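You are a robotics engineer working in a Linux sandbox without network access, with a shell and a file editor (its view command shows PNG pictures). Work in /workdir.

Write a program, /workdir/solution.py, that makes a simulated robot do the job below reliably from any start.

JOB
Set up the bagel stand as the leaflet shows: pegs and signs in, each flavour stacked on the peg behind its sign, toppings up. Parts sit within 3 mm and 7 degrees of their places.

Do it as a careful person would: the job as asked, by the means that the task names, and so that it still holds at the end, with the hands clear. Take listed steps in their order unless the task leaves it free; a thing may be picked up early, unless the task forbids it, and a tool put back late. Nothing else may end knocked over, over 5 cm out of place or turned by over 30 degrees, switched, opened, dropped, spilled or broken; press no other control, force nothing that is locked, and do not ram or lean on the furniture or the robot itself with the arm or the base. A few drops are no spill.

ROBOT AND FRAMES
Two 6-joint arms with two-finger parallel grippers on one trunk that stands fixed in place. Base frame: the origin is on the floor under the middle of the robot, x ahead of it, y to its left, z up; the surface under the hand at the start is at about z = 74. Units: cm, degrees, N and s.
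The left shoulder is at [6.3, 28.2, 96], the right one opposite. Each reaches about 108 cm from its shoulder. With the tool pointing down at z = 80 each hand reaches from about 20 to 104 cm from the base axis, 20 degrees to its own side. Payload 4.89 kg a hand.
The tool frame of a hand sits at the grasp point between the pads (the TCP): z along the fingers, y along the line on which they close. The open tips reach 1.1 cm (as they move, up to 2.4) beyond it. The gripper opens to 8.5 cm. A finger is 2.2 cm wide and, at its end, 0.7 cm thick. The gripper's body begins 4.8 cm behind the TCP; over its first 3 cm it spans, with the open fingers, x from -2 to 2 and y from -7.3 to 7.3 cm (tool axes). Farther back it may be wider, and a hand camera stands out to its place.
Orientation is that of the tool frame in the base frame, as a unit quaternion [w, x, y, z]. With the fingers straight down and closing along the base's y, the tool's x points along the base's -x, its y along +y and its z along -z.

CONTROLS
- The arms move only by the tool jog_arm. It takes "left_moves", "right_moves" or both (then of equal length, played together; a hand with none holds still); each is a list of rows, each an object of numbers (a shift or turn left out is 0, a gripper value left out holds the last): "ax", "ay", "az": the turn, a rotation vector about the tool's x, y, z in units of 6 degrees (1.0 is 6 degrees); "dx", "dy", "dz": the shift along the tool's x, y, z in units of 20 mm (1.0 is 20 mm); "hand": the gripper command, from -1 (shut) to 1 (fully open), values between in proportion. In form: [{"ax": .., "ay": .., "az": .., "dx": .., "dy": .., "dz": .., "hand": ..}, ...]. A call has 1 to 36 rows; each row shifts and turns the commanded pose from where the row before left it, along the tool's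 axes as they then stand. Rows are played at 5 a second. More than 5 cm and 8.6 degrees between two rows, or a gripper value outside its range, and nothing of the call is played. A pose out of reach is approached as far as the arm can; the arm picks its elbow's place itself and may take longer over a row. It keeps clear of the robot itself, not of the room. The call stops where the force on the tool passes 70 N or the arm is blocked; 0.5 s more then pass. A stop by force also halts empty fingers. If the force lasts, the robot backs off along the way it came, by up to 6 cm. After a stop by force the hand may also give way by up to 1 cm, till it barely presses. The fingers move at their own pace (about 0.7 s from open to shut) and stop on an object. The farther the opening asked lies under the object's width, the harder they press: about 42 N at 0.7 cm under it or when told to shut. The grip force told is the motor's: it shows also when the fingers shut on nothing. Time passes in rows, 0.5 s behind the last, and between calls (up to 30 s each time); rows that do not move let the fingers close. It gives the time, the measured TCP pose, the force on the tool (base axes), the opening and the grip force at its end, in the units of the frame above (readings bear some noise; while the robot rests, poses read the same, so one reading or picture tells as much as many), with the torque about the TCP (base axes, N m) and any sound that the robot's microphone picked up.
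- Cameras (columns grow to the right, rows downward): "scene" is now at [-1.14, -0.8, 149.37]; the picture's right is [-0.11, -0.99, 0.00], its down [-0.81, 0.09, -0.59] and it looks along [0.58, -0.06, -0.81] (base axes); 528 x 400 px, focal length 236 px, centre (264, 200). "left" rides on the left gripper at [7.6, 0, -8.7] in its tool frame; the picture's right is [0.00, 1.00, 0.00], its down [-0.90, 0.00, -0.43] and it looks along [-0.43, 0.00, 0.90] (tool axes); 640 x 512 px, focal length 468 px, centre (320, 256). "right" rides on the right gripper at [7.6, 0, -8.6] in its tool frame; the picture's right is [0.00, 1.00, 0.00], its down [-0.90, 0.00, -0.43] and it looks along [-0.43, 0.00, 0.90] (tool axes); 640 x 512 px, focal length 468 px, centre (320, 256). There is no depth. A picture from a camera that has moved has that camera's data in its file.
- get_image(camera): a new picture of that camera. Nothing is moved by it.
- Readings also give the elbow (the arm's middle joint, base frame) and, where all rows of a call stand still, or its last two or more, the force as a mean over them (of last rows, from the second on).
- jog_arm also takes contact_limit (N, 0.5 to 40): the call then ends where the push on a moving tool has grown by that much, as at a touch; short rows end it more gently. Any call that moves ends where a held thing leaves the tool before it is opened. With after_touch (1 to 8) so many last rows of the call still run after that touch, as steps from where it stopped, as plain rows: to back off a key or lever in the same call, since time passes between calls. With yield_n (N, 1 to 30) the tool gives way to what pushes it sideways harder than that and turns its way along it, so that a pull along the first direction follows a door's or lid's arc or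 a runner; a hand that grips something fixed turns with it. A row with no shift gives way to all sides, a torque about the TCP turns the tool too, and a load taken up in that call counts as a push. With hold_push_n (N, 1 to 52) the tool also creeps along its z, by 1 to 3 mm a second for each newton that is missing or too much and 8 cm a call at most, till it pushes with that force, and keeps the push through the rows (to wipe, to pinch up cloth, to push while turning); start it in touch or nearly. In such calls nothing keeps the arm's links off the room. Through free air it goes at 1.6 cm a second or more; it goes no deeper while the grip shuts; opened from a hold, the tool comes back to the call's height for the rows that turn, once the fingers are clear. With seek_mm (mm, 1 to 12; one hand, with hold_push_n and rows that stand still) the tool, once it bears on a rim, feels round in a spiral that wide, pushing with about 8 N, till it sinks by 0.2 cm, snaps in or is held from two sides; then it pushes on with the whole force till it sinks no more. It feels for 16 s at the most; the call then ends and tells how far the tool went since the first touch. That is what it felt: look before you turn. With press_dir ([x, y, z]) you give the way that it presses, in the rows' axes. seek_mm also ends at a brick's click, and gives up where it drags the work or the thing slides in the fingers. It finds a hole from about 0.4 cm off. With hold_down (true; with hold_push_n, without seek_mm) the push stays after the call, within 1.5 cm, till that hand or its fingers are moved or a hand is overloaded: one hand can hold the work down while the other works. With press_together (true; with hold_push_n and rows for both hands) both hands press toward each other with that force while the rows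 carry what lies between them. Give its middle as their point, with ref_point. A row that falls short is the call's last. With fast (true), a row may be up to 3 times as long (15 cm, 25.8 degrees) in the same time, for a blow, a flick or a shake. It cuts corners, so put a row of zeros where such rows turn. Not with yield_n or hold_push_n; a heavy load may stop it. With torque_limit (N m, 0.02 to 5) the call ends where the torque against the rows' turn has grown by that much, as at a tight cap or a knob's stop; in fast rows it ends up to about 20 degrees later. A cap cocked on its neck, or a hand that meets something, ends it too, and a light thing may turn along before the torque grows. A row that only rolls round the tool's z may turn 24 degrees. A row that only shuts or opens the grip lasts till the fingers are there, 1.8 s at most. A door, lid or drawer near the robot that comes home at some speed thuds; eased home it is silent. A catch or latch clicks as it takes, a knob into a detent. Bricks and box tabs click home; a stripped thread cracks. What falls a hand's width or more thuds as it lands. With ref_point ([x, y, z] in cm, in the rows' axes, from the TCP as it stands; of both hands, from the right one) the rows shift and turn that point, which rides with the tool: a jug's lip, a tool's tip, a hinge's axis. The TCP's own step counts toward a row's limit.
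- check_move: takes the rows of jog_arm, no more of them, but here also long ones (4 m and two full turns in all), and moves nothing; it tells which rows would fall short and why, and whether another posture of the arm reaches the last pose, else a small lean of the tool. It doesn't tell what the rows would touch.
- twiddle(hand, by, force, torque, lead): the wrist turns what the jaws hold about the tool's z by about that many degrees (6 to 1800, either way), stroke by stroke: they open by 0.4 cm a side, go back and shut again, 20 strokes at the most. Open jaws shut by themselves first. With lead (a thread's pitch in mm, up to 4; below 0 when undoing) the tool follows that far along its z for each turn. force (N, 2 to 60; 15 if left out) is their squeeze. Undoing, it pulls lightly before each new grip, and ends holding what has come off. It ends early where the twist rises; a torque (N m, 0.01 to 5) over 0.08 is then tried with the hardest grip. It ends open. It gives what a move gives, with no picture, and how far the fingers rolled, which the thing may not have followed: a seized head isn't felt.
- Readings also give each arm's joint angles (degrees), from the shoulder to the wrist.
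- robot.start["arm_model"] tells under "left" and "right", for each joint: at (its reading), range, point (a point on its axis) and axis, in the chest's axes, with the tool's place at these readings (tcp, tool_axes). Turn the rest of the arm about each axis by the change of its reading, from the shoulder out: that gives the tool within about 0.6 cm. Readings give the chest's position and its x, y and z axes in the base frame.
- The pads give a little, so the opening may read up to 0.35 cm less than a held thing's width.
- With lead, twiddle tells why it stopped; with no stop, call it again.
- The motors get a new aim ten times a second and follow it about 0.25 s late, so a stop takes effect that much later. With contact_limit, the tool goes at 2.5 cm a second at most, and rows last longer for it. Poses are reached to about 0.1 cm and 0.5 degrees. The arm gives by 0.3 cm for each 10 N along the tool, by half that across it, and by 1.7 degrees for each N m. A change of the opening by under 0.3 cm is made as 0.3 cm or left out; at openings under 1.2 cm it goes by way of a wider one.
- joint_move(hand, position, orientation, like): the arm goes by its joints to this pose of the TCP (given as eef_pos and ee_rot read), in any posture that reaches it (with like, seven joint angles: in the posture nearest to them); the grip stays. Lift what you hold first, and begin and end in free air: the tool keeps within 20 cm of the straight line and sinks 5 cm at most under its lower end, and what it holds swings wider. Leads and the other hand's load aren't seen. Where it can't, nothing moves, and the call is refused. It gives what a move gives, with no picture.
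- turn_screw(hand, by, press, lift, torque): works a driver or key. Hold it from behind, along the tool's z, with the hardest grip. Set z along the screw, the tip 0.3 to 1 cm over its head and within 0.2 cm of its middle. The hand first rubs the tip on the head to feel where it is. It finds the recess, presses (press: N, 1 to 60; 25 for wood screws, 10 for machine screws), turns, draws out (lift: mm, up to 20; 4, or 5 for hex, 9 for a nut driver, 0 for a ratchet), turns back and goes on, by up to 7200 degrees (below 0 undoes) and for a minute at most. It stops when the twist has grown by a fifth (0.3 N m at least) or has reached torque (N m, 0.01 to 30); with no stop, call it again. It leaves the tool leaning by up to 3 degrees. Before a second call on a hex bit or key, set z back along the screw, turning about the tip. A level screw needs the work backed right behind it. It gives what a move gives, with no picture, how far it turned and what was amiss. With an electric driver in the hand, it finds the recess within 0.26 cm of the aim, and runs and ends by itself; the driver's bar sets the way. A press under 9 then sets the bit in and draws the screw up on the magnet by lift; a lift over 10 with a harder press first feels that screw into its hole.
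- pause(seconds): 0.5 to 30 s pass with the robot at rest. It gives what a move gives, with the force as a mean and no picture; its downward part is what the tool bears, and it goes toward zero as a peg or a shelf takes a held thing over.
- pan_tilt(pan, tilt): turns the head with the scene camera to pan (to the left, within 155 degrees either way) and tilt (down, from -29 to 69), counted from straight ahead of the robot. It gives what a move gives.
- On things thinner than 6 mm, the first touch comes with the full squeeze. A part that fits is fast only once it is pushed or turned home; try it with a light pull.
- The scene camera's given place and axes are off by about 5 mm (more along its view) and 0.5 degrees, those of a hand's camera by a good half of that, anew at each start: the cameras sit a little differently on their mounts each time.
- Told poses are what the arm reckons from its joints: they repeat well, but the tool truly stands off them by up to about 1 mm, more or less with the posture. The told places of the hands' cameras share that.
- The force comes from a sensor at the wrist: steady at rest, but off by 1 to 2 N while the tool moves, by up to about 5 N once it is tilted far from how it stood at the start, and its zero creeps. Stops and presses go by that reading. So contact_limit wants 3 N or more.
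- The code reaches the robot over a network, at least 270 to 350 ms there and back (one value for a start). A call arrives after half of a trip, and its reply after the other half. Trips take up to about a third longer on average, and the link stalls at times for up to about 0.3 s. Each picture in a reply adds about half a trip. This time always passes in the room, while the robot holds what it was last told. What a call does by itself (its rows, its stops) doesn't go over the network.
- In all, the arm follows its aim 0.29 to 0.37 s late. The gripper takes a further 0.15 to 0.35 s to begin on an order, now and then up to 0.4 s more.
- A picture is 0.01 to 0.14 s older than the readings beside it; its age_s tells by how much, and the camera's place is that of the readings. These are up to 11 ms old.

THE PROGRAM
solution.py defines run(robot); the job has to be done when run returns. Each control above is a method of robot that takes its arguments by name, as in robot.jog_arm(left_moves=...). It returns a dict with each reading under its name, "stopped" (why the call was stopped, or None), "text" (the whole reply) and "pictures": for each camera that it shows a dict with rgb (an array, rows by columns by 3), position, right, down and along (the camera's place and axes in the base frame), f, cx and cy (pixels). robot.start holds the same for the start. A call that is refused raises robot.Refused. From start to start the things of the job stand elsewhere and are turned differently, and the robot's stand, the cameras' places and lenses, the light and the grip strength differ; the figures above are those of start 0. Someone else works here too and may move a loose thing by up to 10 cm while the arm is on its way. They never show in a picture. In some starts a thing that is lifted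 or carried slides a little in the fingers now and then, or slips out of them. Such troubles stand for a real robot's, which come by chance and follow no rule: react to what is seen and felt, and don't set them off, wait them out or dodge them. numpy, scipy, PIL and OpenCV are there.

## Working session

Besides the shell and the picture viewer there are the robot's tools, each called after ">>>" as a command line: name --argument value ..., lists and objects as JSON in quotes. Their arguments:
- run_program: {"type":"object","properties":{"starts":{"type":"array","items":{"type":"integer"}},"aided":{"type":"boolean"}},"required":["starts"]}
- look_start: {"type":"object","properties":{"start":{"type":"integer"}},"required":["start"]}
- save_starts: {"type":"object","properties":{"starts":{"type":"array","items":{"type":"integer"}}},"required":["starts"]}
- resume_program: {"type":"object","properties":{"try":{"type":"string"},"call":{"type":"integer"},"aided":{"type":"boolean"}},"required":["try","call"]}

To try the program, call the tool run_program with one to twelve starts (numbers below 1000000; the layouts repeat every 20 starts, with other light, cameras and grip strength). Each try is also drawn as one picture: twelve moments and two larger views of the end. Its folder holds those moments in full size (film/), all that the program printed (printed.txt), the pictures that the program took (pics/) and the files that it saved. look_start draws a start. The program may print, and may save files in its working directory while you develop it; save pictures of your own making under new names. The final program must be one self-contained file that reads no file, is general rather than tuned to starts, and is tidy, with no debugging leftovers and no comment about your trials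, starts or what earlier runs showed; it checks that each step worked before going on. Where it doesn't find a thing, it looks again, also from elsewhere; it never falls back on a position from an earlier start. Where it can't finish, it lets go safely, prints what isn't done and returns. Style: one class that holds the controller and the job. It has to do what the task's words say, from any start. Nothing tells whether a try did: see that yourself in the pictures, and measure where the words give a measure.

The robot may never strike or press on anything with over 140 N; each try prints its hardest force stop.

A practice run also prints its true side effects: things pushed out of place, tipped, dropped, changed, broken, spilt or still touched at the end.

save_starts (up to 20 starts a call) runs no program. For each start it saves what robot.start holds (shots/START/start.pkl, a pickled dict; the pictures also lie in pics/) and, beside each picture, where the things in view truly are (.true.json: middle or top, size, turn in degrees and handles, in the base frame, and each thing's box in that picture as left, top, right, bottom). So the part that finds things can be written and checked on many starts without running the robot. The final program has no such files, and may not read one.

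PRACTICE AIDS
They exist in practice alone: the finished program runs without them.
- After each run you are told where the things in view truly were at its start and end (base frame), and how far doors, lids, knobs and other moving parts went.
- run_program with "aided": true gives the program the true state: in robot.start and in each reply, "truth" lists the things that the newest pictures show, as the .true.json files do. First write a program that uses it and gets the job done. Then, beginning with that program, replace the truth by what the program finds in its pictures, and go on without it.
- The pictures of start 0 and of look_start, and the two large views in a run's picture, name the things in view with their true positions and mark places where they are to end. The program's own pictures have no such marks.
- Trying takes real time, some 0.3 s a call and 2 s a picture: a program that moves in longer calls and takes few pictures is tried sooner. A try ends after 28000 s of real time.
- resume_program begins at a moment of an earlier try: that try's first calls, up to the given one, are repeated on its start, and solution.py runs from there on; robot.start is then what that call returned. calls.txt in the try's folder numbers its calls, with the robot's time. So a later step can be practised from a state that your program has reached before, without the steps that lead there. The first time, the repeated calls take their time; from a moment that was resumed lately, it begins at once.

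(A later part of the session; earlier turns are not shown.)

```bash
cd /workdir; for s in 1 7 8 9 10 11 12 13; do echo "== $s"; grep -v '   g ' runs/012_start$s/ev.txt | grep -v 'insert HELD' | sed 's/  */ /g' | cut -c1-190; done; grep '   g ' runs/012_start1/ev.txt runs/012_start7/ev.txt -h
```

```text
== 1
== 7
48.4 carry TEXT stopped in row 6 (right hand): the held thing left the tool; the commanded pose is now the measured []
48.4 carry HELD short peg [ 0. 0.1 2.6 174. 0. ] -> [-11.2 -8. 21.4 129.1 90. ] [59.6, -5.5, 74.6] tcp [48.34 2.5 95.98] w 0.0 16.9
51.8 END short peg [11.4 -8.2 -5. ] 90
310.4 carry TEXT heard: thud
stopped in row 8 (right hand): the held thing left the tool; the commanded pose is now t ['heard']
310.4 carry MOVED sesame bagel [43.2, -4.7, 79.6] 69.0 -> [43.0, -4.3, 79.6] 71.0 0 tcp [43.06 -4.6 96.01]
310.4 carry HELD sesame bagel [ 0.1 -0. 1.7 -24.2 0. ] -> [ 2.7 -4.5 18.4 -30.2 0. ] [45.2, -9.4, 77.6] tcp [43.06 -4.6 96.01] w 5.25 0.1
313.2 END sesame bagel [ 2. -4.8 -4. ] 0
343.1 END sesame bagel [-0.2 0.2 -2. ] 0
486.8 lower HELD sesame sign [ -0.2 0. 2.7 179.9 0. ] -> [ -0.2 0. 1.8 179.9 1. ] [48.4, -8.2, 80.8] tcp [48.57 -8.27 82.59] w 5.59 4.9
511.1 END sesame sign [ 4.8 -1.6 -3.1] 90
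== 8
16.5 lift HELD short peg [ -2.5 2.1 11.5 169.1 0. ] -> [ -2.3 1.8 10.6 169. 0. ] [86.0, 8.6, 79.2] tcp [83.43 6.69 89.7 ] w 0.0 30.5
20.0 carry HELD short peg [ -2.2 1.8 10.8 169.1 0. ] -> [-22.4 9.2 17. 169.1 0. ] [86.0, 8.6, 79.2] tcp [63.47 -0.62 96.01] w 0.0 30.4
22.9 END short peg [22.5 9.2 -0.4] 0
137.9 insert TEXT stopped in row 18 (left hand): the held thing left the tool; the commanded pose is now the measured []
154.7 to flax bagel MOVED flax bagel [69.3, -21.3, 75.4] 72.0 -> [67.8, -23.9, 75.4] 67.0 0 tcp [ 69.26 -21.26 79.92]
== 9
300.5 lift TEXT stopped in row 6 (right hand): the held thing left the tool; the commanded pose is now the measured []
300.5 lift HELD sesame bagel [ 0. 0. 1.7 -25.9 0. ] -> [ 0. 0. 4.6 -26.9 0. ] [52.7, -28.5, 75.4] tcp [ 52.73 -28.51 80.04] w 5.05 0.1
302.2 lift HELD sesame bagel [ 0. 0. 4.6 -26.9 0. ] -> [ 0.1 0.1 20.6 -26.8 0. ] [52.7, -28.5, 75.4] tcp [ 52.71 -28.51 96.03] w 5.32 0.2
304.7 carry HELD sesame bagel [ 0.1 0.1 20.6 -26.8 0. ] -> [-19. -15.6 20.7 12.2 0. ] [52.7, -28.5, 75.4] tcp [47.87 -4.37 96.03] w 5.32 0.1
307.4 END sesame bagel [ 4.8 -24.1 -6.2] 0
336.0 END sesame bagel [ 0.2 0.1 -2. ] 0
== 10
113.0 to flax bagel MOVED flax bagel [58.1, 19.4, 75.4] -97.0 -> [58.2, 22.4, 75.4] -98.0 0 tcp [58.05 19.35 79.99]
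115.8 to flax bagel MOVED flax bagel [58.2, 22.4, 75.4] -98.0 -> [58.3, 23.0, 76.6] -98.0 39 tcp [58.19 21.73 77.84]
118.2 to flax bagel MOVED flax bagel [58.3, 23.0, 76.6] -98.0 -> [58.4, 22.5, 76.8] -99.0 51 tcp [58.21 21.66 77.95]
118.2 to flax bagel MOVED sesame bagel [54.7, 27.8, 75.4] -2.0 -> [54.8, 27.3, 75.4] -3.0 0 tcp [58.21 21.66 77.95]
118.2 to flax bagel MOVED beetroot bagel [49.5, 20.5, 75.4] -47.0 -> [49.5, 20.1, 75.4] -48.0 0 tcp [58.21 21.66 77.95]
121.9 to flax bagel MOVED flax bagel [58.4, 22.5, 76.8] -99.0 -> [58.4, 21.4, 75.4] -91.0 0 tcp [58.18 21.65 77.9 ]
138.5 lift TEXT stopped in row 4 (left hand): the held thing left the tool; the commanded pose is now the measured o []
138.5 lift HELD flax bagel [ -0.2 -0. 2.6 -180. 0. ] -> [ -0.2 -0.4 3.6 -180. 0. ] [58.4, 21.7, 75.4] tcp [58.15 22.07 79.04] w 4.76 0.1
140.5 lift HELD flax bagel [ -0.2 -0.4 3.6 -180. 0. ] -> [ -0.1 -0.7 20.6 -180. 0. ] [58.4, 21.7, 75.4] tcp [58.23 22.44 95.96] w 4.76 0.1
143.2 carry HELD flax bagel [ -0.1 -0.7 20.6 -180. 0. ] -> [ 3.6 31. 20.5 -171.1 0. ] [58.4, 21.7, 75.4] tcp [57.1 -9.48 95.98] w 4.76 0.1
146.0 END flax bagel [ 1.3 31.2 -2.2] 0
177.3 END flax bagel [ 0. -0. -2.] 0
216.8 END flax bagel [ 0. 0.1 -2. ] 0
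373.4 carry TEXT heard: thud
stopped in row 4 (left hand): the held thing left the tool; the commanded pose is now th ['heard']
373.4 carry HELD beetroot bagel [ 0.1 -0. 1.5 -137.8 0. ] -> [ -1.7 5.4 21. -165. 0. ] [47.0, 12.8, 75.0] tcp [44.87 7.47 96.02] w 5.24 0.1
376.2 END beetroot bagel [ 7.3 19.5 -2.6] 0
410.5 END beetroot bagel [ 0.1 0.1 -2. ] 0
434.0 lift HELD flax sign [ 0.1 0. 2.7 179.9 0. ] -> [ 0.1 0. 2.9 179.9 0. ] [68.2, -4.5, 93.2] tcp [68.27 -4.53 96.09] w 5.6 16.7
438.7 carry HELD flax sign [ 0. 0. 2.9 -179.7 0. ] -> [ 0.1 0. 3.3 179.8 0. ] [58.1, -3.1, 92.7] tcp [58.07 -3.14 96.04] w 5.6 16.8
501.1 carry HELD beetroot sign [ -0. -0.1 2.6 179.4 0. ] -> [ 0. -0. 2.9 -180. 0. ] [40.6, -0.3, 93.1] tcp [40.6 -0.34 95.96] w 5.6 16.6
== 11
== 12
151.4 insert TEXT stopped in row 18 (left hand): the held thing left the tool; the commanded pose is now the measured []
406.2 insert TEXT stopped in row 18 (right hand): the held thing left the tool; the commanded pose is now the measured []
427.2 lift HELD flax sign [ -0. 0.1 2.6 179.9 0. ] -> [ 0. 0. 3.2 179.9 0. ] [70.2, -20.3, 92.8] tcp [ 70.22 -20.35 95.99] w 5.6 17.7
== 13
185.2 carry TEXT heard: thud
stopped in row 11 (right hand): the held thing left the tool; the commanded pose is now ['heard']
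185.2 carry HELD flax bagel [ -0.1 -0. 1.6 -14. 0. ] -> [-5.1 -4.3 18.5 26.9 0. ] [43.8, -2.0, 77.6] tcp [38.32 1.71 96.08] w 5.28 0.1
188.0 END flax bagel [ 9.2 -6.3 -4. ] 0
390.3 lift HELD beetroot bagel [ 0.1 -0. 1.5 -35.1 0. ] -> [ 0.1 -0. 1.9 -36.1 0. ] [56.1, -28.6, 94.0] tcp [ 56.23 -28.59 95.92] w 5.12 4.2
458.0 carry HELD sesame sign [ 0.1 0.1 2.7 -179.9 0. ] -> [ 0.1 0. 3.1 -179.7 0. ] [44.2, -1.0, 92.9] tcp [44.22 -0.95 95.98] w 5.6 17.5
460.8 lower HELD sesame sign [ 0.1 -0. 3.1 -179.7 0. ] -> [ 0.1 0.1 2.7 -179.7 2. ] [44.2, -0.8, 80.8] tcp [44.24 -0.72 83.51] w 5.6 18.6
482.6 release MOVED flax bagel [43.8, -2.0, 77.6] 124.0 -> [44.6, -2.0, 77.6] 123.0 0 tcp [44.26 -0.77 82.42]
484.5 END sesame sign [-0.2 1.9 0.9] 130
   g left flax bagel [(5.25, 5.36, 3.2)]
   g left flax bagel [(5.25, 5.28, 0.5), (5.1, 5.16, 3.5)]
   g right flax bagel [(5.25, 5.4, 4.7)]
   g left sesame bagel [(5.25, 5.28, 1.1), (5.1, 5.2, 3.0)]
   g left sesame bagel [(5.25, 5.32, 1.4), (5.1, 5.2, 3.6)]
   g right sesame bagel [(5.25, 5.32, 1.4), (5.1, 5.24, 3.9)]
   g right sesame bagel [(5.25, 5.28, 1.7), (5.1, 5.2, 3.7)]
   g left beetroot bagel [(5.25, 5.36, 4.9)]
   g right beetroot bagel [(5.25, 5.32, 1.6), (5.1, 5.24, 3.7)]
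   g left flax bagel [(5.25, 5.37, 2.2), (5.1, 5.33, 3.8)]
   g left flax bagel [(5.25, 5.33, 1.1), (5.1, 5.29, 2.4), (4.95, 5.22, 5.1)]
   g right flax bagel [(5.25, 5.44, 2.4), (5.1, 5.37, 5.7)]
   g left sesame bagel [(5.25, 5.37, 1.7), (5.1, 5.25, 3.1)]
   g left sesame bagel [(5.25, 5.37, 1.1), (5.1, 5.29, 2.7)]
   g right sesame bagel [(5.25, 5.37, 4.2)]
   g right sesame bagel [(5.25, 5.4, 3.0)]
   g left beetroot bagel [(5.25, 5.44, 3.0)]
   g right beetroot bagel [(5.25, 5.33, 1.2), (5.1, 5.25, 2.2), (4.95, 5.22, 4.2)]
```

```bash
cd /workdir; ls; ls dev runs; cat dev/util.py dev/lib1.py
```

```text
dev
pics
runs
shots
solution.py
start0
view
dev:
cal1.py
exp_dist.py
lib0.py
lib1.py
mont.py
sheet.py
tab.py
util.py

runs:
002_start1
003_start0
004_start0
004_start2
004_start3
005_start0
006_start0
007_start1
007_start2
007_start3
007_start4
007_start5
007_start6
008_start4
009_start0
010_start4
011_start4
012_start1
012_start10
012_start11
012_start12
012_start13
012_start7
012_start8
012_start9
import cv2, json, numpy as np
def load(p):
    d=json.load(open(p+'.json'))
    for k in ('position','right','down','along'): d[k]=np.array(d[k],float)
    d['rgb']=cv2.imread(p+'.png')[:,:,::-1].copy()
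    return d
def proj(d,P):
    q=np.asarray(P,float)-d['position']
    z=q@d['along']
    return np.stack([d['cx']+d['f']*(q@d['right'])/z, d['cy']+d['f']*(q@d['down'])/z],-1)
def rect(d,c,yaw,z,w,h,s):
    a=np.radians(yaw); ex=np.array([np.cos(a),np.sin(a),0]); ey=np.array([-np.sin(a),np.cos(a),0])
    u=(np.arange(int(w*s))+.5)/s-w/2; v=h/2-(np.arange(int(h*s))+.5)/s
    P=np.array([c[0],c[1],z])+u[None,:,None]*ex+v[:,None,None]*ey
    q=(proj(d,P)-.5).astype(np.float32)
    return cv2.remap(d['rgb'],q[...,0],q[...,1],cv2.INTER_CUBIC)
def grid(im,s,w,h):
    im=im.copy()
    for x in range(-int(w/2),int(w/2)+1):
        for y in range(-int(h/2),int(h/2)+1):
            cv2.circle(im,(int((x+w/2)*s),int((h/2-y)*s)),2 if x and y else 3,(0,255,0) if x%5 or y%5 else (255,0,0),-1)
    return im
def save(n,im): cv2.imwrite('/workdir/view/'+n+'.png',im[:,:,::-1])
import numpy as np, pickle, time
from scipy.spatial.transform import Rotation as Rot
np.set_printoptions(suppress=True,linewidth=200)
DOWN=np.array([[-1.,0,0],[0,1,0],[0,0,-1]])
def rz(d): return Rot.from_euler('z',d,degrees=True).as_matrix()
def ry(d): return Rot.from_euler('y',d,degrees=True).as_matrix()
def rx(d): return Rot.from_euler('x',d,degrees=True).as_matrix()
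def q2m(q): return Rot.from_quat([q[1],q[2],q[3],q[0]]).as_matrix()
class C:
    def __init__(s,robot):
        s.r=robot; s.last=robot.start; s.n=0
        s.aim={h:s.pose(h) for h in('left','right')}; s.log=[]
    def pose(s,h): return np.array(s.last[h+'_eef_pos'],float), q2m(s.last[h+'_ee_rot'])
    def go(s,h,p,R=None,step=4.0,w=None,quiet=False,**kw):
        p=np.array(p,float); p0,R0=s.aim[h]
        if R is None: R=R0
        rv=Rot.from_matrix(R0.T@R).as_rotvec(degrees=True)
        n=int(max(1,np.ceil(np.linalg.norm(p-p0)/step),np.ceil(np.linalg.norm(rv)/8)))
        rows=[];Rc=R0
        for i in range(n):
            d=Rc.T@((p-p0)/n)/2; a=rv/n/6
            row=dict(dx=d[0],dy=d[1],dz=d[2],ax=a[0],ay=a[1],az=a[2])
            row={k:float(v) for k,v in row.items()}
            if w is not None: row['hand']=w/8.5*2-1
            rows.append(row); Rc=Rc@Rot.from_rotvec(rv/n,degrees=True).as_matrix()
        s.last=s.r.jog_arm(**{h+'_moves':rows},**kw)
        p1,R1=s.pose(h)
        s.aim[h]=(p,R) if s.last['stopped'] is None else (p1,R1)
        if not quiet: print(h,'go',p.round(2),'err',(p1-p).round(2),Rot.from_matrix(R.T@R1).as_rotvec(degrees=True).round(2),s.last['stopped'],s.last['clock'],'F',s.last[h+'_ft_force'],'w',s.last[h+'_grip_width'],s.last[h+'_finger_force'],[ (k,v) for k,v in s.last.items() if 'sound' in k or 'hear' in k])
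        return s.last
    def grip(s,h,w,n=1):
        s.last=s.r.jog_arm(**{h+'_moves':[dict(hand=w/8.5*2-1)]*n})
        print(h,'grip',w,s.last[h+'_grip_width'],s.last[h+'_finger_force'],s.last[h+'_ft_force'],s.last['clock'])
    def pic(s,h,tag=''):
        r=s.r.get_image(camera=h)
        s.log.append(dict(h=h,tag=tag,last={k:v for k,v in s.last.items() if k!='pictures'},pic=r['pictures'][h],truth=r.get('truth')))
        return r
    def dump(s): pickle.dump(s.log,open('log.pkl','wb'))
```

```bash
cd /workdir; cat dev/exp_dist.py; cat dev/cal1.py; cat dev/sheet.py
```

```text
import numpy as np, pickle, time
from scipy.spatial.transform import Rotation as Rot
np.set_printoptions(suppress=True,linewidth=200)
DOWN=np.array([[-1.,0,0],[0,1,0],[0,0,-1]])
def rz(d): return Rot.from_euler('z',d,degrees=True).as_matrix()
def ry(d): return Rot.from_euler('y',d,degrees=True).as_matrix()
def rx(d): return Rot.from_euler('x',d,degrees=True).as_matrix()
def q2m(q): return Rot.from_quat([q[1],q[2],q[3],q[0]]).as_matrix()
class C:
    def __init__(s,robot):
        s.r=robot; s.last=robot.start; s.n=0
        s.aim={h:s.pose(h) for h in('left','right')}; s.log=[]
    def pose(s,h): return np.array(s.last[h+'_eef_pos'],float), q2m(s.last[h+'_ee_rot'])
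    def go(s,h,p,R=None,step=4.0,w=None,quiet=False,**kw):
        p=np.array(p,float); p0,R0=s.aim[h]
        if R is None: R=R0
        rv=Rot.from_matrix(R0.T@R).as_rotvec(degrees=True)
        n=int(max(1,np.ceil(np.linalg.norm(p-p0)/step),np.ceil(np.linalg.norm(rv)/8)))
        rows=[];Rc=R0
        for i in range(n):
            d=Rc.T@((p-p0)/n)/2; a=rv/n/6
            row=dict(dx=d[0],dy=d[1],dz=d[2],ax=a[0],ay=a[1],az=a[2])
            row={k:float(v) for k,v in row.items()}
            if w is not None: row['hand']=w/8.5*2-1
            rows.append(row); Rc=Rc@Rot.from_rotvec(rv/n,degrees=True).as_matrix()
        s.last=s.r.jog_arm(**{h+'_moves':rows},**kw)
        p1,R1=s.pose(h)
        s.aim[h]=(p,R) if s.last['stopped'] is None else (p1,R1)
        if not quiet: print(h,'go',p.round(2),'err',(p1-p).round(2),Rot.from_matrix(R.T@R1).as_rotvec(degrees=True).round(2),s.last['stopped'],s.last['clock'],'F',s.last[h+'_ft_force'],'w',s.last[h+'_grip_width'],s.last[h+'_finger_force'],[ (k,v) for k,v in s.last.items() if 'sound' in k or 'hear' in k])
        return s.last
    def grip(s,h,w,n=1):
        s.last=s.r.jog_arm(**{h+'_moves':[dict(hand=w/8.5*2-1)]*n})
        print(h,'grip',w,s.last[h+'_grip_width'],s.last[h+'_finger_force'],s.last[h+'_ft_force'],s.last['clock'])
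    def pic(s,h,tag=''):
        r=s.r.get_image(camera=h)
        s.log.append(dict(h=h,tag=tag,last={k:v for k,v in s.last.items() if k!='pictures'},pic=r['pictures'][h],truth=r.get('truth')))
        return r
    def dump(s): pickle.dump(s.log,open('log.pkl','wb'))
class D(C):
    held=None; prev=None; rel=None; tag=''
    def go(s,h,*a,**k):
        r=C.go(s,h,*a,quiet=True,**k); s.watch(h); return r
    def grip(s,h,w,n=1):
        s.last=s.r.jog_arm(**{h+'_moves':[dict(hand=w/8.5*2-1)]*n}); s.watch(h)
    def watch(s,h):
        T=s.last['truth']; p,R=s.pose(h)
        extra=s.last['text'].split('tilt')[-1].split('\n',1)[1:] 
        if extra and 'changed by as much' not in extra[0]: print(s.last['clock'],s.tag,'TEXT',extra, [k for k in s.last if k not in s.r.start])
        if s.prev is not None and len(T)==len(s.prev):
            for i,(a,b) in enumerate(zip(s.prev,T)):
                if i==s.held:
                    rel=R.T@(np.array(b['centre'])-p); yaw=(b['yaw']-np.degrees(np.arctan2(R[1,1],R[0,1]))+180)%360-180
                    cur=np.r_[rel,yaw,b['tilt']]
                    if s.rel is not None and (np.abs(cur-s.rel)[:3].max()>.22 or abs(cur[4]-s.rel[4])>2):
                        print(s.last['clock'],s.tag,'HELD',b['name'],s.rel.round(1),'->',cur.round(1),b['centre'],'tcp',p,'w',s.last[h+'_grip_width'],s.last[h+'_finger_force'])
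                    s.rel=cur
                elif np.abs(np.array(a['centre'])-b['centre']).max()>.35 and i!=s.just:
                    print(s.last['clock'],s.tag,'MOVED',b['name'],a['centre'],a['yaw'],'->',b['centre'],b['yaw'],b['tilt'],'tcp',p)
        s.prev=T
def run(robot):
    c=D(robot); c.just=None
    T=lambda i: c.last['truth'][i]
    things=robot.start['truth']; c.prev=things
    ib=[i for i,t in enumerate(things) if 'base' in t['name']][0]
    def place(x,y):
        b=T(ib); B=np.array(b['centre']); B[2]=76.6
        return B+rz(b['yaw'])@np.array([x,y,0])
    park={'left':[50,45,105],'right':[50,-45,105]}
    cur=[None]
    def use(h):
        for o in park:
            if o!=h and (cur[0] in(None,o)): c.go(o,np.r_[c.aim[o][0][:2],max(96,c.aim[o][0][2])]); c.go(o,park[o],DOWN)
        cur[0]=h
    def fetch(h,i,dz,w,wg,R):
        c.tag='to '+T(i)['name']; c.just=None
        for z in (96,90,88):
            G=np.array(T(i)['centre']); c.go(h,[G[0],G[1],z],R,w=w)
        G=np.array(T(i)['centre']); c.go(h,G+[0,0,dz+3]); 
        G=np.array(T(i)['centre']); c.go(h,G+[0,0,dz],step=.5,contact_limit=8)
        c.grip(h,wg,3); c.held=i; c.rel=None; c.watch(h); c.tag='lift'
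        c.go(h,G+[0,0,dz+3],step=.5); c.go(h,[G[0],G[1],96]); c.tag='carry'
    def put(h,i,xy,zc,w,R,seek):
        H=place(*xy); c.go(h,[H[0],H[1],96],R); c.tag='lower'
        for dz in (8,2.5):
            if c.rel[2]>6 or np.abs(c.rel[:2]).max()>2: break
            H=place(*xy); o=np.array(T(i)['centre'])-c.pose(h)[0]
            c.go(h,np.array([H[0],H[1],max(zc+dz,0 if seek else 88)])-o)
        else:
            c.tag='insert'
            c.go(h,np.array([H[0],H[1],zc-.2])-o,step=.5,contact_limit=6)
            if seek and T(i)['centre'][2]>zc+.5:
                c.last=robot.jog_arm(**{h+'_moves':[dict(dz=0)]*3},hold_push_n=8,seek_mm=4); c.aim[h]=c.pose(h)
        c.held=None; c.just=i; c.tag='release'
        c.grip(h,w); c.go(h,np.r_[c.aim[h][0][:2],96])
        e=np.array(T(i)['centre'])-np.r_[place(*xy)[:2],zc]
        if np.abs(e).max()>.25: print(c.last['clock'],'END',T(i)['name'],e.round(1),T(i)['tilt'])
    pegs=sorted([i for i,t in enumerate(things) if 'peg' in t['name']],key=lambda i:-things[i]['centre'][1])
    use('right')
    for i,k in zip(pegs,(-1,1,0)):
        L=T(i)['size'][2]
        fetch('right',i,L/2-2,4,0,DOWN); put('right',i,(k*8.8,2),75+L/2,4,DOWN,True)
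    by=T(ib)['yaw']
    for name,k in (('flax',-1),('sesame',0),('beetroot',1)):
        for n,i in enumerate([i for i,t in enumerate(things) if t['name']==name+' bagel']):
            h='left' if T(i)['centre'][1]>0 else 'right'; use(h)
            fetch(h,i,1.4,6.6,5.2,DOWN); put(h,i,(k*8.8,2),77.6+2*n,6.6,rz((by+90)%180-90)@DOWN,False)
    for name,k in (('flax',-1),('sesame',0),('beetroot',1)):
        i=[i for i,t in enumerate(things) if t['name']==name+' sign'][0]
        y=(by+90+180)%360-180; h='right' if y>0 else 'left'; use(h)
        c.go(h,c.aim[h][0],rz(y/2)@DOWN)
        fetch(h,i,2.6,6.8,5.3,rz(T(i)['yaw']+90)@DOWN); c.go(h,c.aim[h][0],rz(y/2)@DOWN); put(h,i,(k*8.8,-4.4),77.3,6.8,rz(y)@DOWN,True)
import pickle,sys,numpy as np,cv2
from scipy.optimize import least_squares
from scipy.spatial.transform import Rotation as Rot
from scipy.ndimage import map_coordinates, gaussian_filter1d
from util import save
def model(g):
    sp,hy,rr,sy,sl,sw=g
    P=[];N=[];K=[]
    for i in (-1,0,1):
        for a in np.arange(0,360,15):
            n=np.array([np.cos(np.radians(a)),np.sin(np.radians(a)),0]); P.append(np.array([i*sp,hy,0])+rr*n);N.append(n);K.append(0)
        for t in np.linspace(-.42,.42,10):
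            for s in(-1,1): P.append([i*sp+t*sl,sy+s*sw/2,0]);N.append([0,s,0]);K.append(1)
        for t in (-.1,0,.1):
            for s in(-1,1): P.append([i*sp+s*sl/2,sy+t,0]);N.append([s,0,0]);K.append(1)
    return np.array(P),np.array(N,float),np.array(K)
def project(pic,cal,P):
    Rc=np.stack([pic['right'],pic['down'],pic['along']],1)
    q=(P-pic['position'])@Rc-cal[:3]
    q=q@Rot.from_rotvec(cal[3:6],degrees=True).as_matrix()
    x=q[:,:2]/q[:,2:]
    r2=(x**2).sum(1,keepdims=True)
    x=x*(1+cal[6]+cal[7]*r2+cal[8]*r2**2)
    return x*pic['f']+[pic['cx']-.5,pic['cy']-.5]
def world(b,P):
    R=Rot.from_euler('z',b[3],degrees=True).as_matrix(); return P@R.T+b[:3]
def measure(pic,uv,n,rng,K):
    s=np.arange(-rng,rng+.01,.25)
    q=uv[:,None]+n[:,None]*s[None,:,None]
    im=pic['rgb'][...,2].astype(np.float32)
    pr=map_coordinates(im,[q[...,1],q[...,0]],order=1,mode='nearest')
    g=gaussian_filter1d(pr,3,axis=1,order=1)
    k=np.clip(g.argmax(1),1,len(s)-2); i=np.arange(len(k))
    a,b,c=g[i,k-1],g[i,k],g[i,k+1]
    d=s[k]+.25*np.clip(.5*(a-c)/(a-2*b+c-1e-9),-1,1)
    ok=(b>1.2)&(uv[:,0]>8)&(uv[:,0]<632)&(uv[:,1]>8)&(uv[:,1]<504)&~((uv[:,1]>325)&(abs(uv[:,0]-320)>140))
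    return uv+n*d[:,None],ok
for st in (0,2,3):
  things,log=pickle.load(open(f'../runs/004_start{st}/cal.pkl','rb'))
  b=[t for t in things if 'base' in t['name']][0]
  for h in ('right','left'):
    V=[l for l in log if l['h']==h]
    x=np.r_[np.zeros(9),b['centre'][0],b['centre'][1],76.6,b['yaw'],8.8,2.4,.95,-4.0,5.8,.5]
    x[6]=-.02
    for rng in (10,8,6,4,3,3):
        P,N,K=model(x[13:]); M=[]
        for l in V:
            uv=project(l['pic'],x[:9],world(x[9:13],P)); T=np.cross([0,0,1],N)
            t=project(l['pic'],x[:9],world(x[9:13],P+.01*T))-uv; o=project(l['pic'],x[:9],world(x[9:13],P+.01*N))-uv
            n=np.stack([t[:,1],-t[:,0]],1); n/=np.linalg.norm(n,axis=1,keepdims=True); n*=np.sign((n*o).sum(1))[:,None]
            m,ok=measure(l['pic'],uv,n,rng,K); M.append((m,n,ok))
        def res(x,split=False):
            P,_,_=model(x[13:]); W=world(x[9:13],P)
            r=[((project(l['pic'],x[:9],W)-m)*n).sum(1)[ok] for l,(m,n,ok) in zip(V,M)]
            return r if split else np.r_[np.concatenate(r),x[8]*(1e4 if len(sys.argv)<2 else 1)]
        x=least_squares(res,x,loss='soft_l1',f_scale=.4,x_scale='jac').x
    print(st,h,'cal',x[:9].round(3),'base',x[9:13].round(2),b['centre'],b['yaw'],'geo',x[13:].round(3))
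    print('   ',[round(float(np.median(abs(r))),2) for r in res(x,True)])
import pickle,sys,cv2,numpy as np
log=pickle.load(open(sys.argv[1]+'/log.pkl','rb'))
idx=[int(a) for a in sys.argv[2].split(',')]
sc=float(sys.argv[3]) if len(sys.argv)>3 else .8
ims=[]
for i in idx:
    im=cv2.rotate(log[i]['pic']['rgb'][:,:,::-1].copy(),cv2.ROTATE_180)
    cv2.putText(im,f"{i} {log[i].get('tag','')}",(5,500),0,.8,(0,255,255),2); ims.append(cv2.resize(im,None,fx=sc,fy=sc,interpolation=cv2.INTER_AREA if sc<1 else cv2.INTER_CUBIC))
n=min(len(ims),max(1,int(1600/ims[0].shape[1])))
while len(ims)%n: ims.append(ims[0]*0)
cv2.imwrite('/workdir/view/s.png',np.vstack([np.hstack(ims[i:i+n]) for i in range(0,len(ims),n)]))
```

View /workdir/start0/pics/000_scene.png

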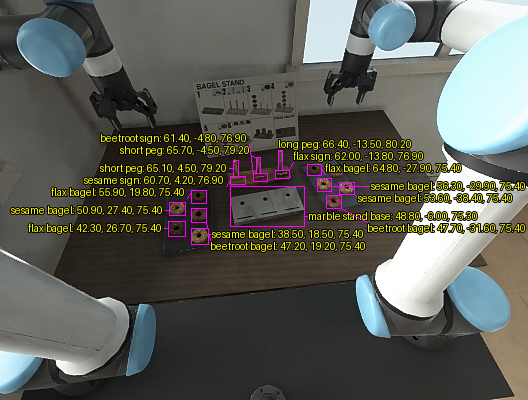

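```bash
cd /workdir; ls runs/003_start0/pics | head -40; ls shots/0/pics; cat shots/0/pics/000_scene.true.json | head -c 2500; echo; cat dev/mont.py dev/tab.py; ls view
```

```text
000_left.json
000_left.png
000_right.json
000_right.png
000_scene.json
000_scene.png
003_right.json
003_right.png
006_right.json
006_right.png
008_right.json
008_right.png
010_right.json
010_right.png
013_right.json
013_right.png
015_right.json
015_right.png
017_right.json
017_right.png
020_right.json
020_right.png
022_right.json
022_right.png
000_left.json
000_left.png
000_left.true.json
000_right.json
000_right.png
000_right.true.json
000_scene.json
000_scene.png
000_scene.true.json
{"time_s": 0.0, "things": [{"name": "marble stand base", "centre": [48.8, -6.0, 75.3], "size": [26.0, 11.6, 2.6], "yaw": -84.0, "tilt": 0, "foot_top_z": [74.0, 76.6], "box": [230, 186, 304, 226]}, {"name": "short peg", "centre": [65.7, -4.5, 79.2], "size": [1.2, 1.2, 9.2], "yaw": -86.0, "tilt": 0, "foot_top_z": [74.6, 83.8], "box": [256, 157, 260, 173]}, {"name": "flax sign", "centre": [62.0, -13.8, 76.9], "size": [5.6, 0.4, 4.6], "yaw": -86.0, "tilt": 0, "foot_top_z": [74.6, 79.2], "box": [275, 170, 289, 178]}, {"name": "flax bagel", "centre": [55.9, 19.8, 75.4], "size": [5.3, 5.6, 2.0], "yaw": -86.0, "tilt": 0, "foot_top_z": [74.4, 76.4], "box": [191, 190, 206, 203]}, {"name": "flax bagel", "centre": [42.3, 26.7, 75.4], "size": [5.3, 5.6, 2.0], "yaw": -16.0, "tilt": 0, "foot_top_z": [74.4, 76.4], "box": [168, 221, 185, 236]}, {"name": "flax bagel", "centre": [64.8, -27.9, 75.4], "size": [5.3, 5.6, 2.0], "yaw": 62.0, "tilt": 0, "foot_top_z": [74.4, 76.4], "box": [307, 164, 321, 175]}, {"name": "long peg", "centre": [66.4, -13.5, 80.2], "size": [1.2, 1.2, 11.2], "yaw": -86.0, "tilt": 0, "foot_top_z": [74.6, 85.8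], "box": [278, 150, 282, 170]}, {"name": "sesame sign", "centre": [60.7, 4.2, 76.9], "size": [5.6, 0.4, 4.6], "yaw": -86.0, "tilt": 0, "foot_top_z": [74.6, 79.2], "box": [230, 176, 245, 184]}, {"name": "sesame bagel", "centre": [38.5, 18.5, 75.4], "size": [5.3, 5.6, 2.0], "yaw": -61.0, "tilt": 0, "foot_top_z": [74.4, 76.4], "box": [191, 228, 208, 244]}, {"name": "sesame bagel", "centre": [50.9, 27.4, 75.4], "size": [5.3, 5.6, 2.0], "yaw": 9.0, "tilt": 0, "foot_top_z": [74.4, 76.4], "box": [169, 202, 185, 215]}, {"name": "sesame bagel", "centre": [56.3, -29.9, 75.4], "size": [5.3, 5.6, 2.0], "yaw": 87.0, "tilt": 0, "foot_top_z": [74.4, 76.4], "box": [317, 178, 331, 191]}, {"name": "sesame bagel", "centre": [53.6, -38.4, 75.4], "size": [5.3, 5.6, 2.0], "yaw": 157.0, "tilt": 0, "foot_top_z": [74.4, 76.4], "box": [339, 182, 354, 194]}, {"name": "short peg", "centre": [65.1, 4.5, 79.2], "size": [1.2, 1.2, 9.2], "yaw": -86.0, "tilt": 0, "foot_top_z": [74.6, 83.8], "box": [233, 160, 238, 176]}, {"name": "beetroot sign", "centre": [61.4, -4.8, 76.9], "size": [5.6, 0.4, 4.6], "yaw": -86.0, "tilt": 0, "foot_top_z": [74.6, 79.2], "box": [253, 173, 267, 181]}, {"name": "beetroot bagel", "centre": [47.2, 19.2, 75.4], "size": [5.3, 5.6, 2.0], "yaw": -36.0, "tilt": 0, "foot_top_z": [74.4, 76.4], "box": [191, 208, 206, 222]}, {"name": "beetroot bagel", "centre": [
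import cv2, numpy as np
ims=[]
for s in range(20):
    im=cv2.imread(f'shots/{s}/pics/000_scene.png')
    ims.append(im)
for k in range(2):
    rows=[np.hstack([ims[k*6+r*3+c] for c in range(3)]) for r in range(2)]
    cv2.imwrite(f'view/m{k}.png',np.vstack(rows))
import json,pickle
for s in range(20):
    T={}
    al=[]
    for c in ['scene','left','right']:
        for t in json.load(open(f'shots/{s}/pics/000_{c}.true.json'))['things']:
            k=(t['name'],tuple(t['centre']))
            if k not in T: T[k]=t
    st=pickle.load(open(f'shots/{s}/start.pkl','rb'))
    print('==',s,st['left_eef_pos'],st['right_eef_pos'],st['left_ee_rot'],st['right_ee_rot'],st['head pan, tilt'],st['chest position'],st['pictures']['scene']['position'],st['pictures']['scene']['f'],st['pictures']['left']['f'])
    print('   '+'; '.join(f"{k[0]} {list(k[1])} y{t['yaw']:.0f} t{t['tilt']}" + (f" {t['size']}" if s<3 or 'stand' in k[0] else '') for k,t in sorted(T.items())))
a0.png
a1.png
a2.png
a3.png
a4.png
a5.png
a6.png
a7.png
a8.png
a9.png
g.png
m0.png
m1.png
r.png
s.png
```

```bash
cd /workdir; cat > dev/m2.py <<'E'
import cv2,glob,sys,numpy as np
fs=sorted(glob.glob(sys.argv[1]))
idx=[int(a) for a in sys.argv[2].split(',')] if len(sys.argv)>2 and sys.argv[2]!='all' else range(len(fs))
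sc=float(sys.argv[3]) if len(sys.argv)>3 else .8
ims=[]
for i in idx:
    im=cv2.imread(fs[i])
    if 'scene' not in fs[i] and im.shape[1]==640: im=cv2.rotate(im,cv2.ROTATE_180)
    im=cv2.resize(im,None,fx=sc,fy=sc,interpolation=cv2.INTER_AREA if sc<1 else cv2.INTER_CUBIC)
    cv2.putText(im,fs[i].split('/')[-1][:-4],(5,im.shape[0]-8),0,.5,(0,255,255),1); ims.append(im)
H=max(i.shape[0] for i in ims);W=max(i.shape[1] for i in ims)
ims=[cv2.copyMakeBorder(i,0,H-i.shape[0],0,W-i.shape[1],0) for i in ims]
n=min(len(ims),max(1,int(1600/W)))
while len(ims)%n: ims.append(ims[0]*0)
cv2.imwrite('/workdir/view/s.png',np.vstack([np.hstack(ims[i:i+n]) for i in range(0,len(ims),n)]))
E
python3 dev/m2.py 'runs/003_start0/pics/*_right.png' 1,2,3,4,5,6,7,8,9 .8
```

```text
(no output)
```

View /workdir/view/s.png

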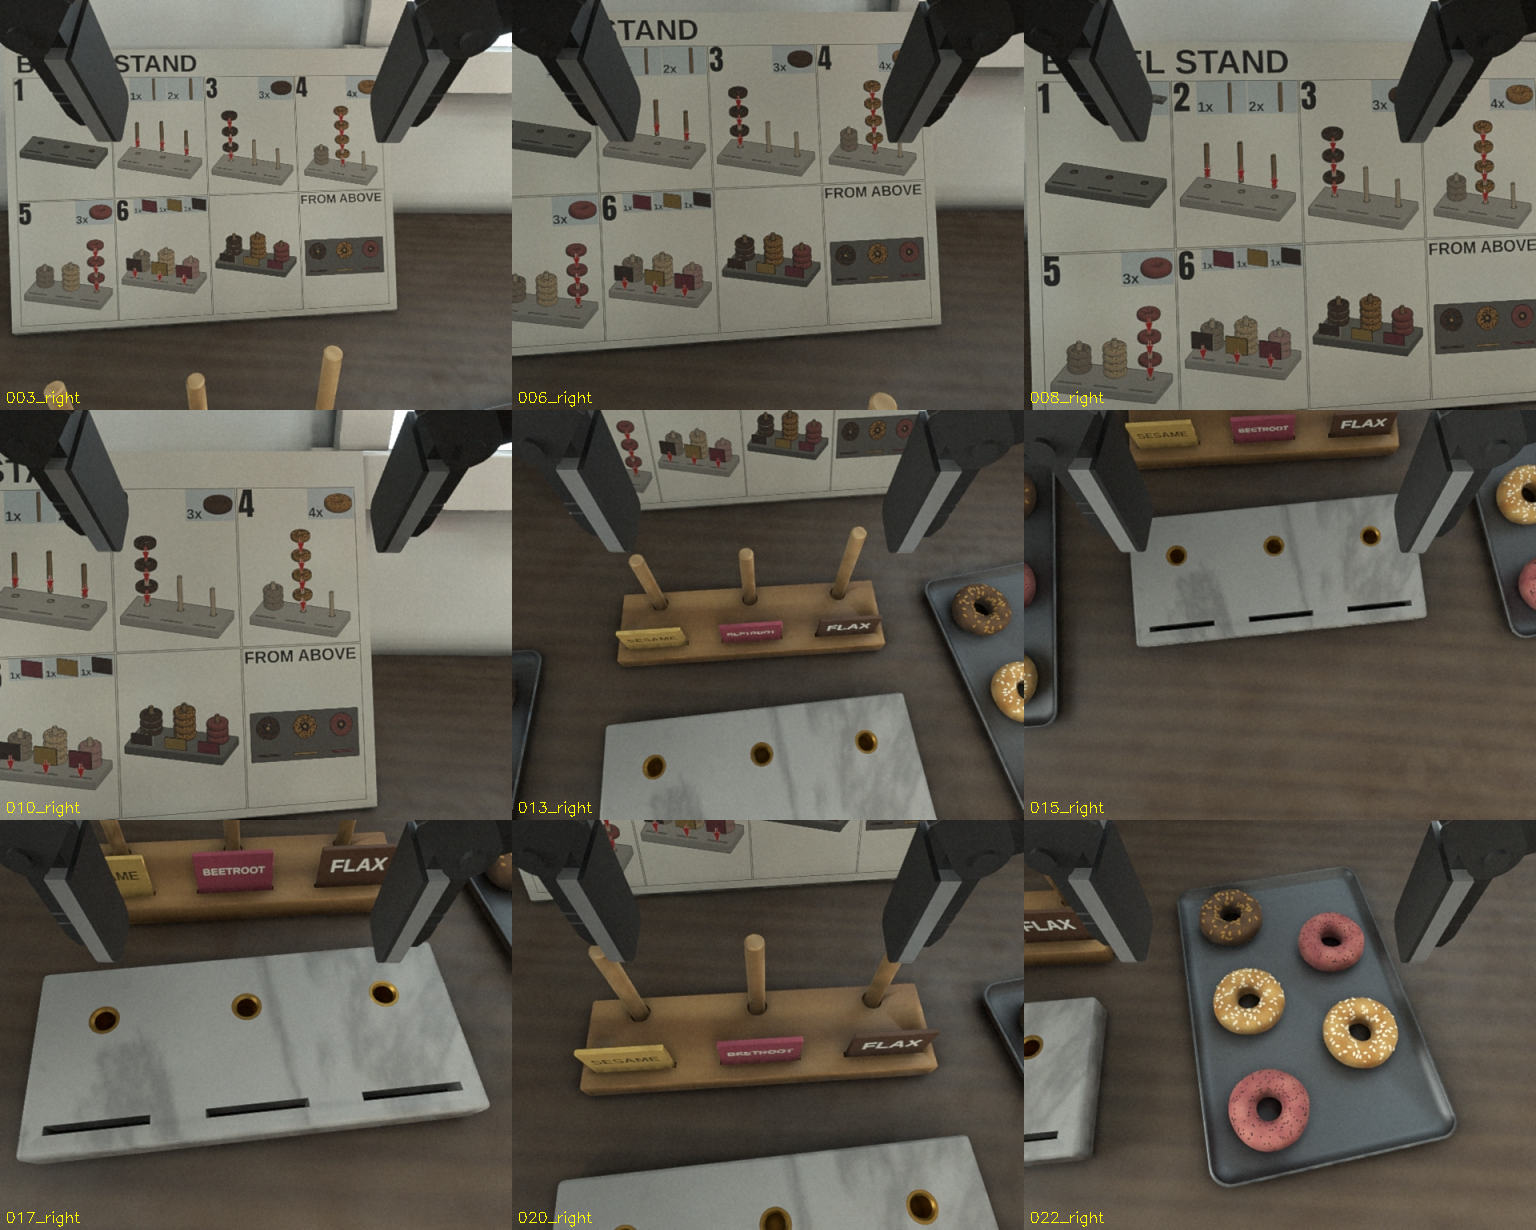

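```bash
cd /workdir; for s in 7 9 10 12 13; do echo == $s; grep -v "^$" runs/012_start$s/ev.txt | grep -E "HELD|thud" | cut -c1-210 | head -14; done
```

```text
== 7
48.4 carry HELD short peg [  0.    0.1   2.6 174.    0. ] -> [-11.2  -8.   21.4 129.1  90. ] [59.6, -5.5, 74.6] tcp [48.34  2.5  95.98] w 0.0 16.9
310.4 carry TEXT heard: thud
310.4 carry HELD sesame bagel [  0.1  -0.    1.7 -24.2   0. ] -> [  2.7  -4.5  18.4 -30.2   0. ] [45.2, -9.4, 77.6] tcp [43.06 -4.6  96.01] w 5.25 0.1
486.8 lower HELD sesame sign [ -0.2   0.    2.7 179.9   0. ] -> [ -0.2   0.    1.8 179.9   1. ] [48.4, -8.2, 80.8] tcp [48.57 -8.27 82.59] w 5.59 4.9
489.1 insert HELD sesame sign [ -0.2   0.    1.8 179.9   1. ] -> [ -0.1  -0.   -0.3 179.9   1. ] [48.5, -8.2, 80.8] tcp [48.59 -8.32 80.48] w 5.59 4.9
== 9
300.5 lift HELD sesame bagel [  0.    0.    1.7 -25.9   0. ] -> [  0.    0.    4.6 -26.9   0. ] [52.7, -28.5, 75.4] tcp [ 52.73 -28.51  80.04] w 5.05 0.1
302.2 lift HELD sesame bagel [  0.    0.    4.6 -26.9   0. ] -> [  0.1   0.1  20.6 -26.8   0. ] [52.7, -28.5, 75.4] tcp [ 52.71 -28.51  96.03] w 5.32 0.2
304.7 carry HELD sesame bagel [  0.1   0.1  20.6 -26.8   0. ] -> [-19.  -15.6  20.7  12.2   0. ] [52.7, -28.5, 75.4] tcp [47.87 -4.37 96.03] w 5.32 0.1
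== 10
138.5 lift HELD flax bagel [  -0.2   -0.     2.6 -180.     0. ] -> [  -0.2   -0.4    3.6 -180.     0. ] [58.4, 21.7, 75.4] tcp [58.15 22.07 79.04] w 4.76 0.1
140.5 lift HELD flax bagel [  -0.2   -0.4    3.6 -180.     0. ] -> [  -0.1   -0.7   20.6 -180.     0. ] [58.4, 21.7, 75.4] tcp [58.23 22.44 95.96] w 4.76 0.1
143.2 carry HELD flax bagel [  -0.1   -0.7   20.6 -180.     0. ] -> [   3.6   31.    20.5 -171.1    0. ] [58.4, 21.7, 75.4] tcp [57.1  -9.48 95.98] w 4.76 0.1
373.4 carry TEXT heard: thud
373.4 carry HELD beetroot bagel [   0.1   -0.     1.5 -137.8    0. ] -> [  -1.7    5.4   21.  -165.     0. ] [47.0, 12.8, 75.0] tcp [44.87  7.47 96.02] w 5.24 0.1
434.0 lift HELD flax sign [  0.1   0.    2.7 179.9   0. ] -> [  0.1   0.    2.9 179.9   0. ] [68.2, -4.5, 93.2] tcp [68.27 -4.53 96.09] w 5.6 16.7
438.7 carry HELD flax sign [   0.     0.     2.9 -179.7    0. ] -> [  0.1   0.    3.3 179.8   0. ] [58.1, -3.1, 92.7] tcp [58.07 -3.14 96.04] w 5.6 16.8
501.1 carry HELD beetroot sign [ -0.   -0.1   2.6 179.4   0. ] -> [   0.    -0.     2.9 -180.     0. ] [40.6, -0.3, 93.1] tcp [40.6  -0.34 95.96] w 5.6 16.6
== 12
427.2 lift HELD flax sign [ -0.    0.1   2.6 179.9   0. ] -> [  0.    0.    3.2 179.9   0. ] [70.2, -20.3, 92.8] tcp [ 70.22 -20.35  95.99] w 5.6 17.7
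== 13
185.2 carry TEXT heard: thud
185.2 carry HELD flax bagel [ -0.1  -0.    1.6 -14.    0. ] -> [-5.1 -4.3 18.5 26.9  0. ] [43.8, -2.0, 77.6] tcp [38.32  1.71 96.08] w 5.28 0.1
390.3 lift HELD beetroot bagel [  0.1  -0.    1.5 -35.1   0. ] -> [  0.1  -0.    1.9 -36.1   0. ] [56.1, -28.6, 94.0] tcp [ 56.23 -28.59  95.92] w 5.12 4.2
458.0 carry HELD sesame sign [   0.1    0.1    2.7 -179.9    0. ] -> [   0.1    0.     3.1 -179.7    0. ] [44.2, -1.0, 92.9] tcp [44.22 -0.95 95.98] w 5.6 17.5
460.8 lower HELD sesame sign [   0.1   -0.     3.1 -179.7    0. ] -> [   0.1    0.1    2.7 -179.7    2. ] [44.2, -0.8, 80.8] tcp [44.24 -0.72 83.51] w 5.6 18.6
462.4 insert HELD sesame sign [   0.1    0.1    2.7 -179.7    2. ] -> [   0.1   -0.     1.6 -179.7    1. ] [44.3, -0.8, 81.1] tcp [44.24 -0.75 82.74] w 5.6 19.5
```

```bash
cd /workdir; python3 dev/m2.py 'shots/*/pics/000_right.png' all .5
```

```text
(no output)
```

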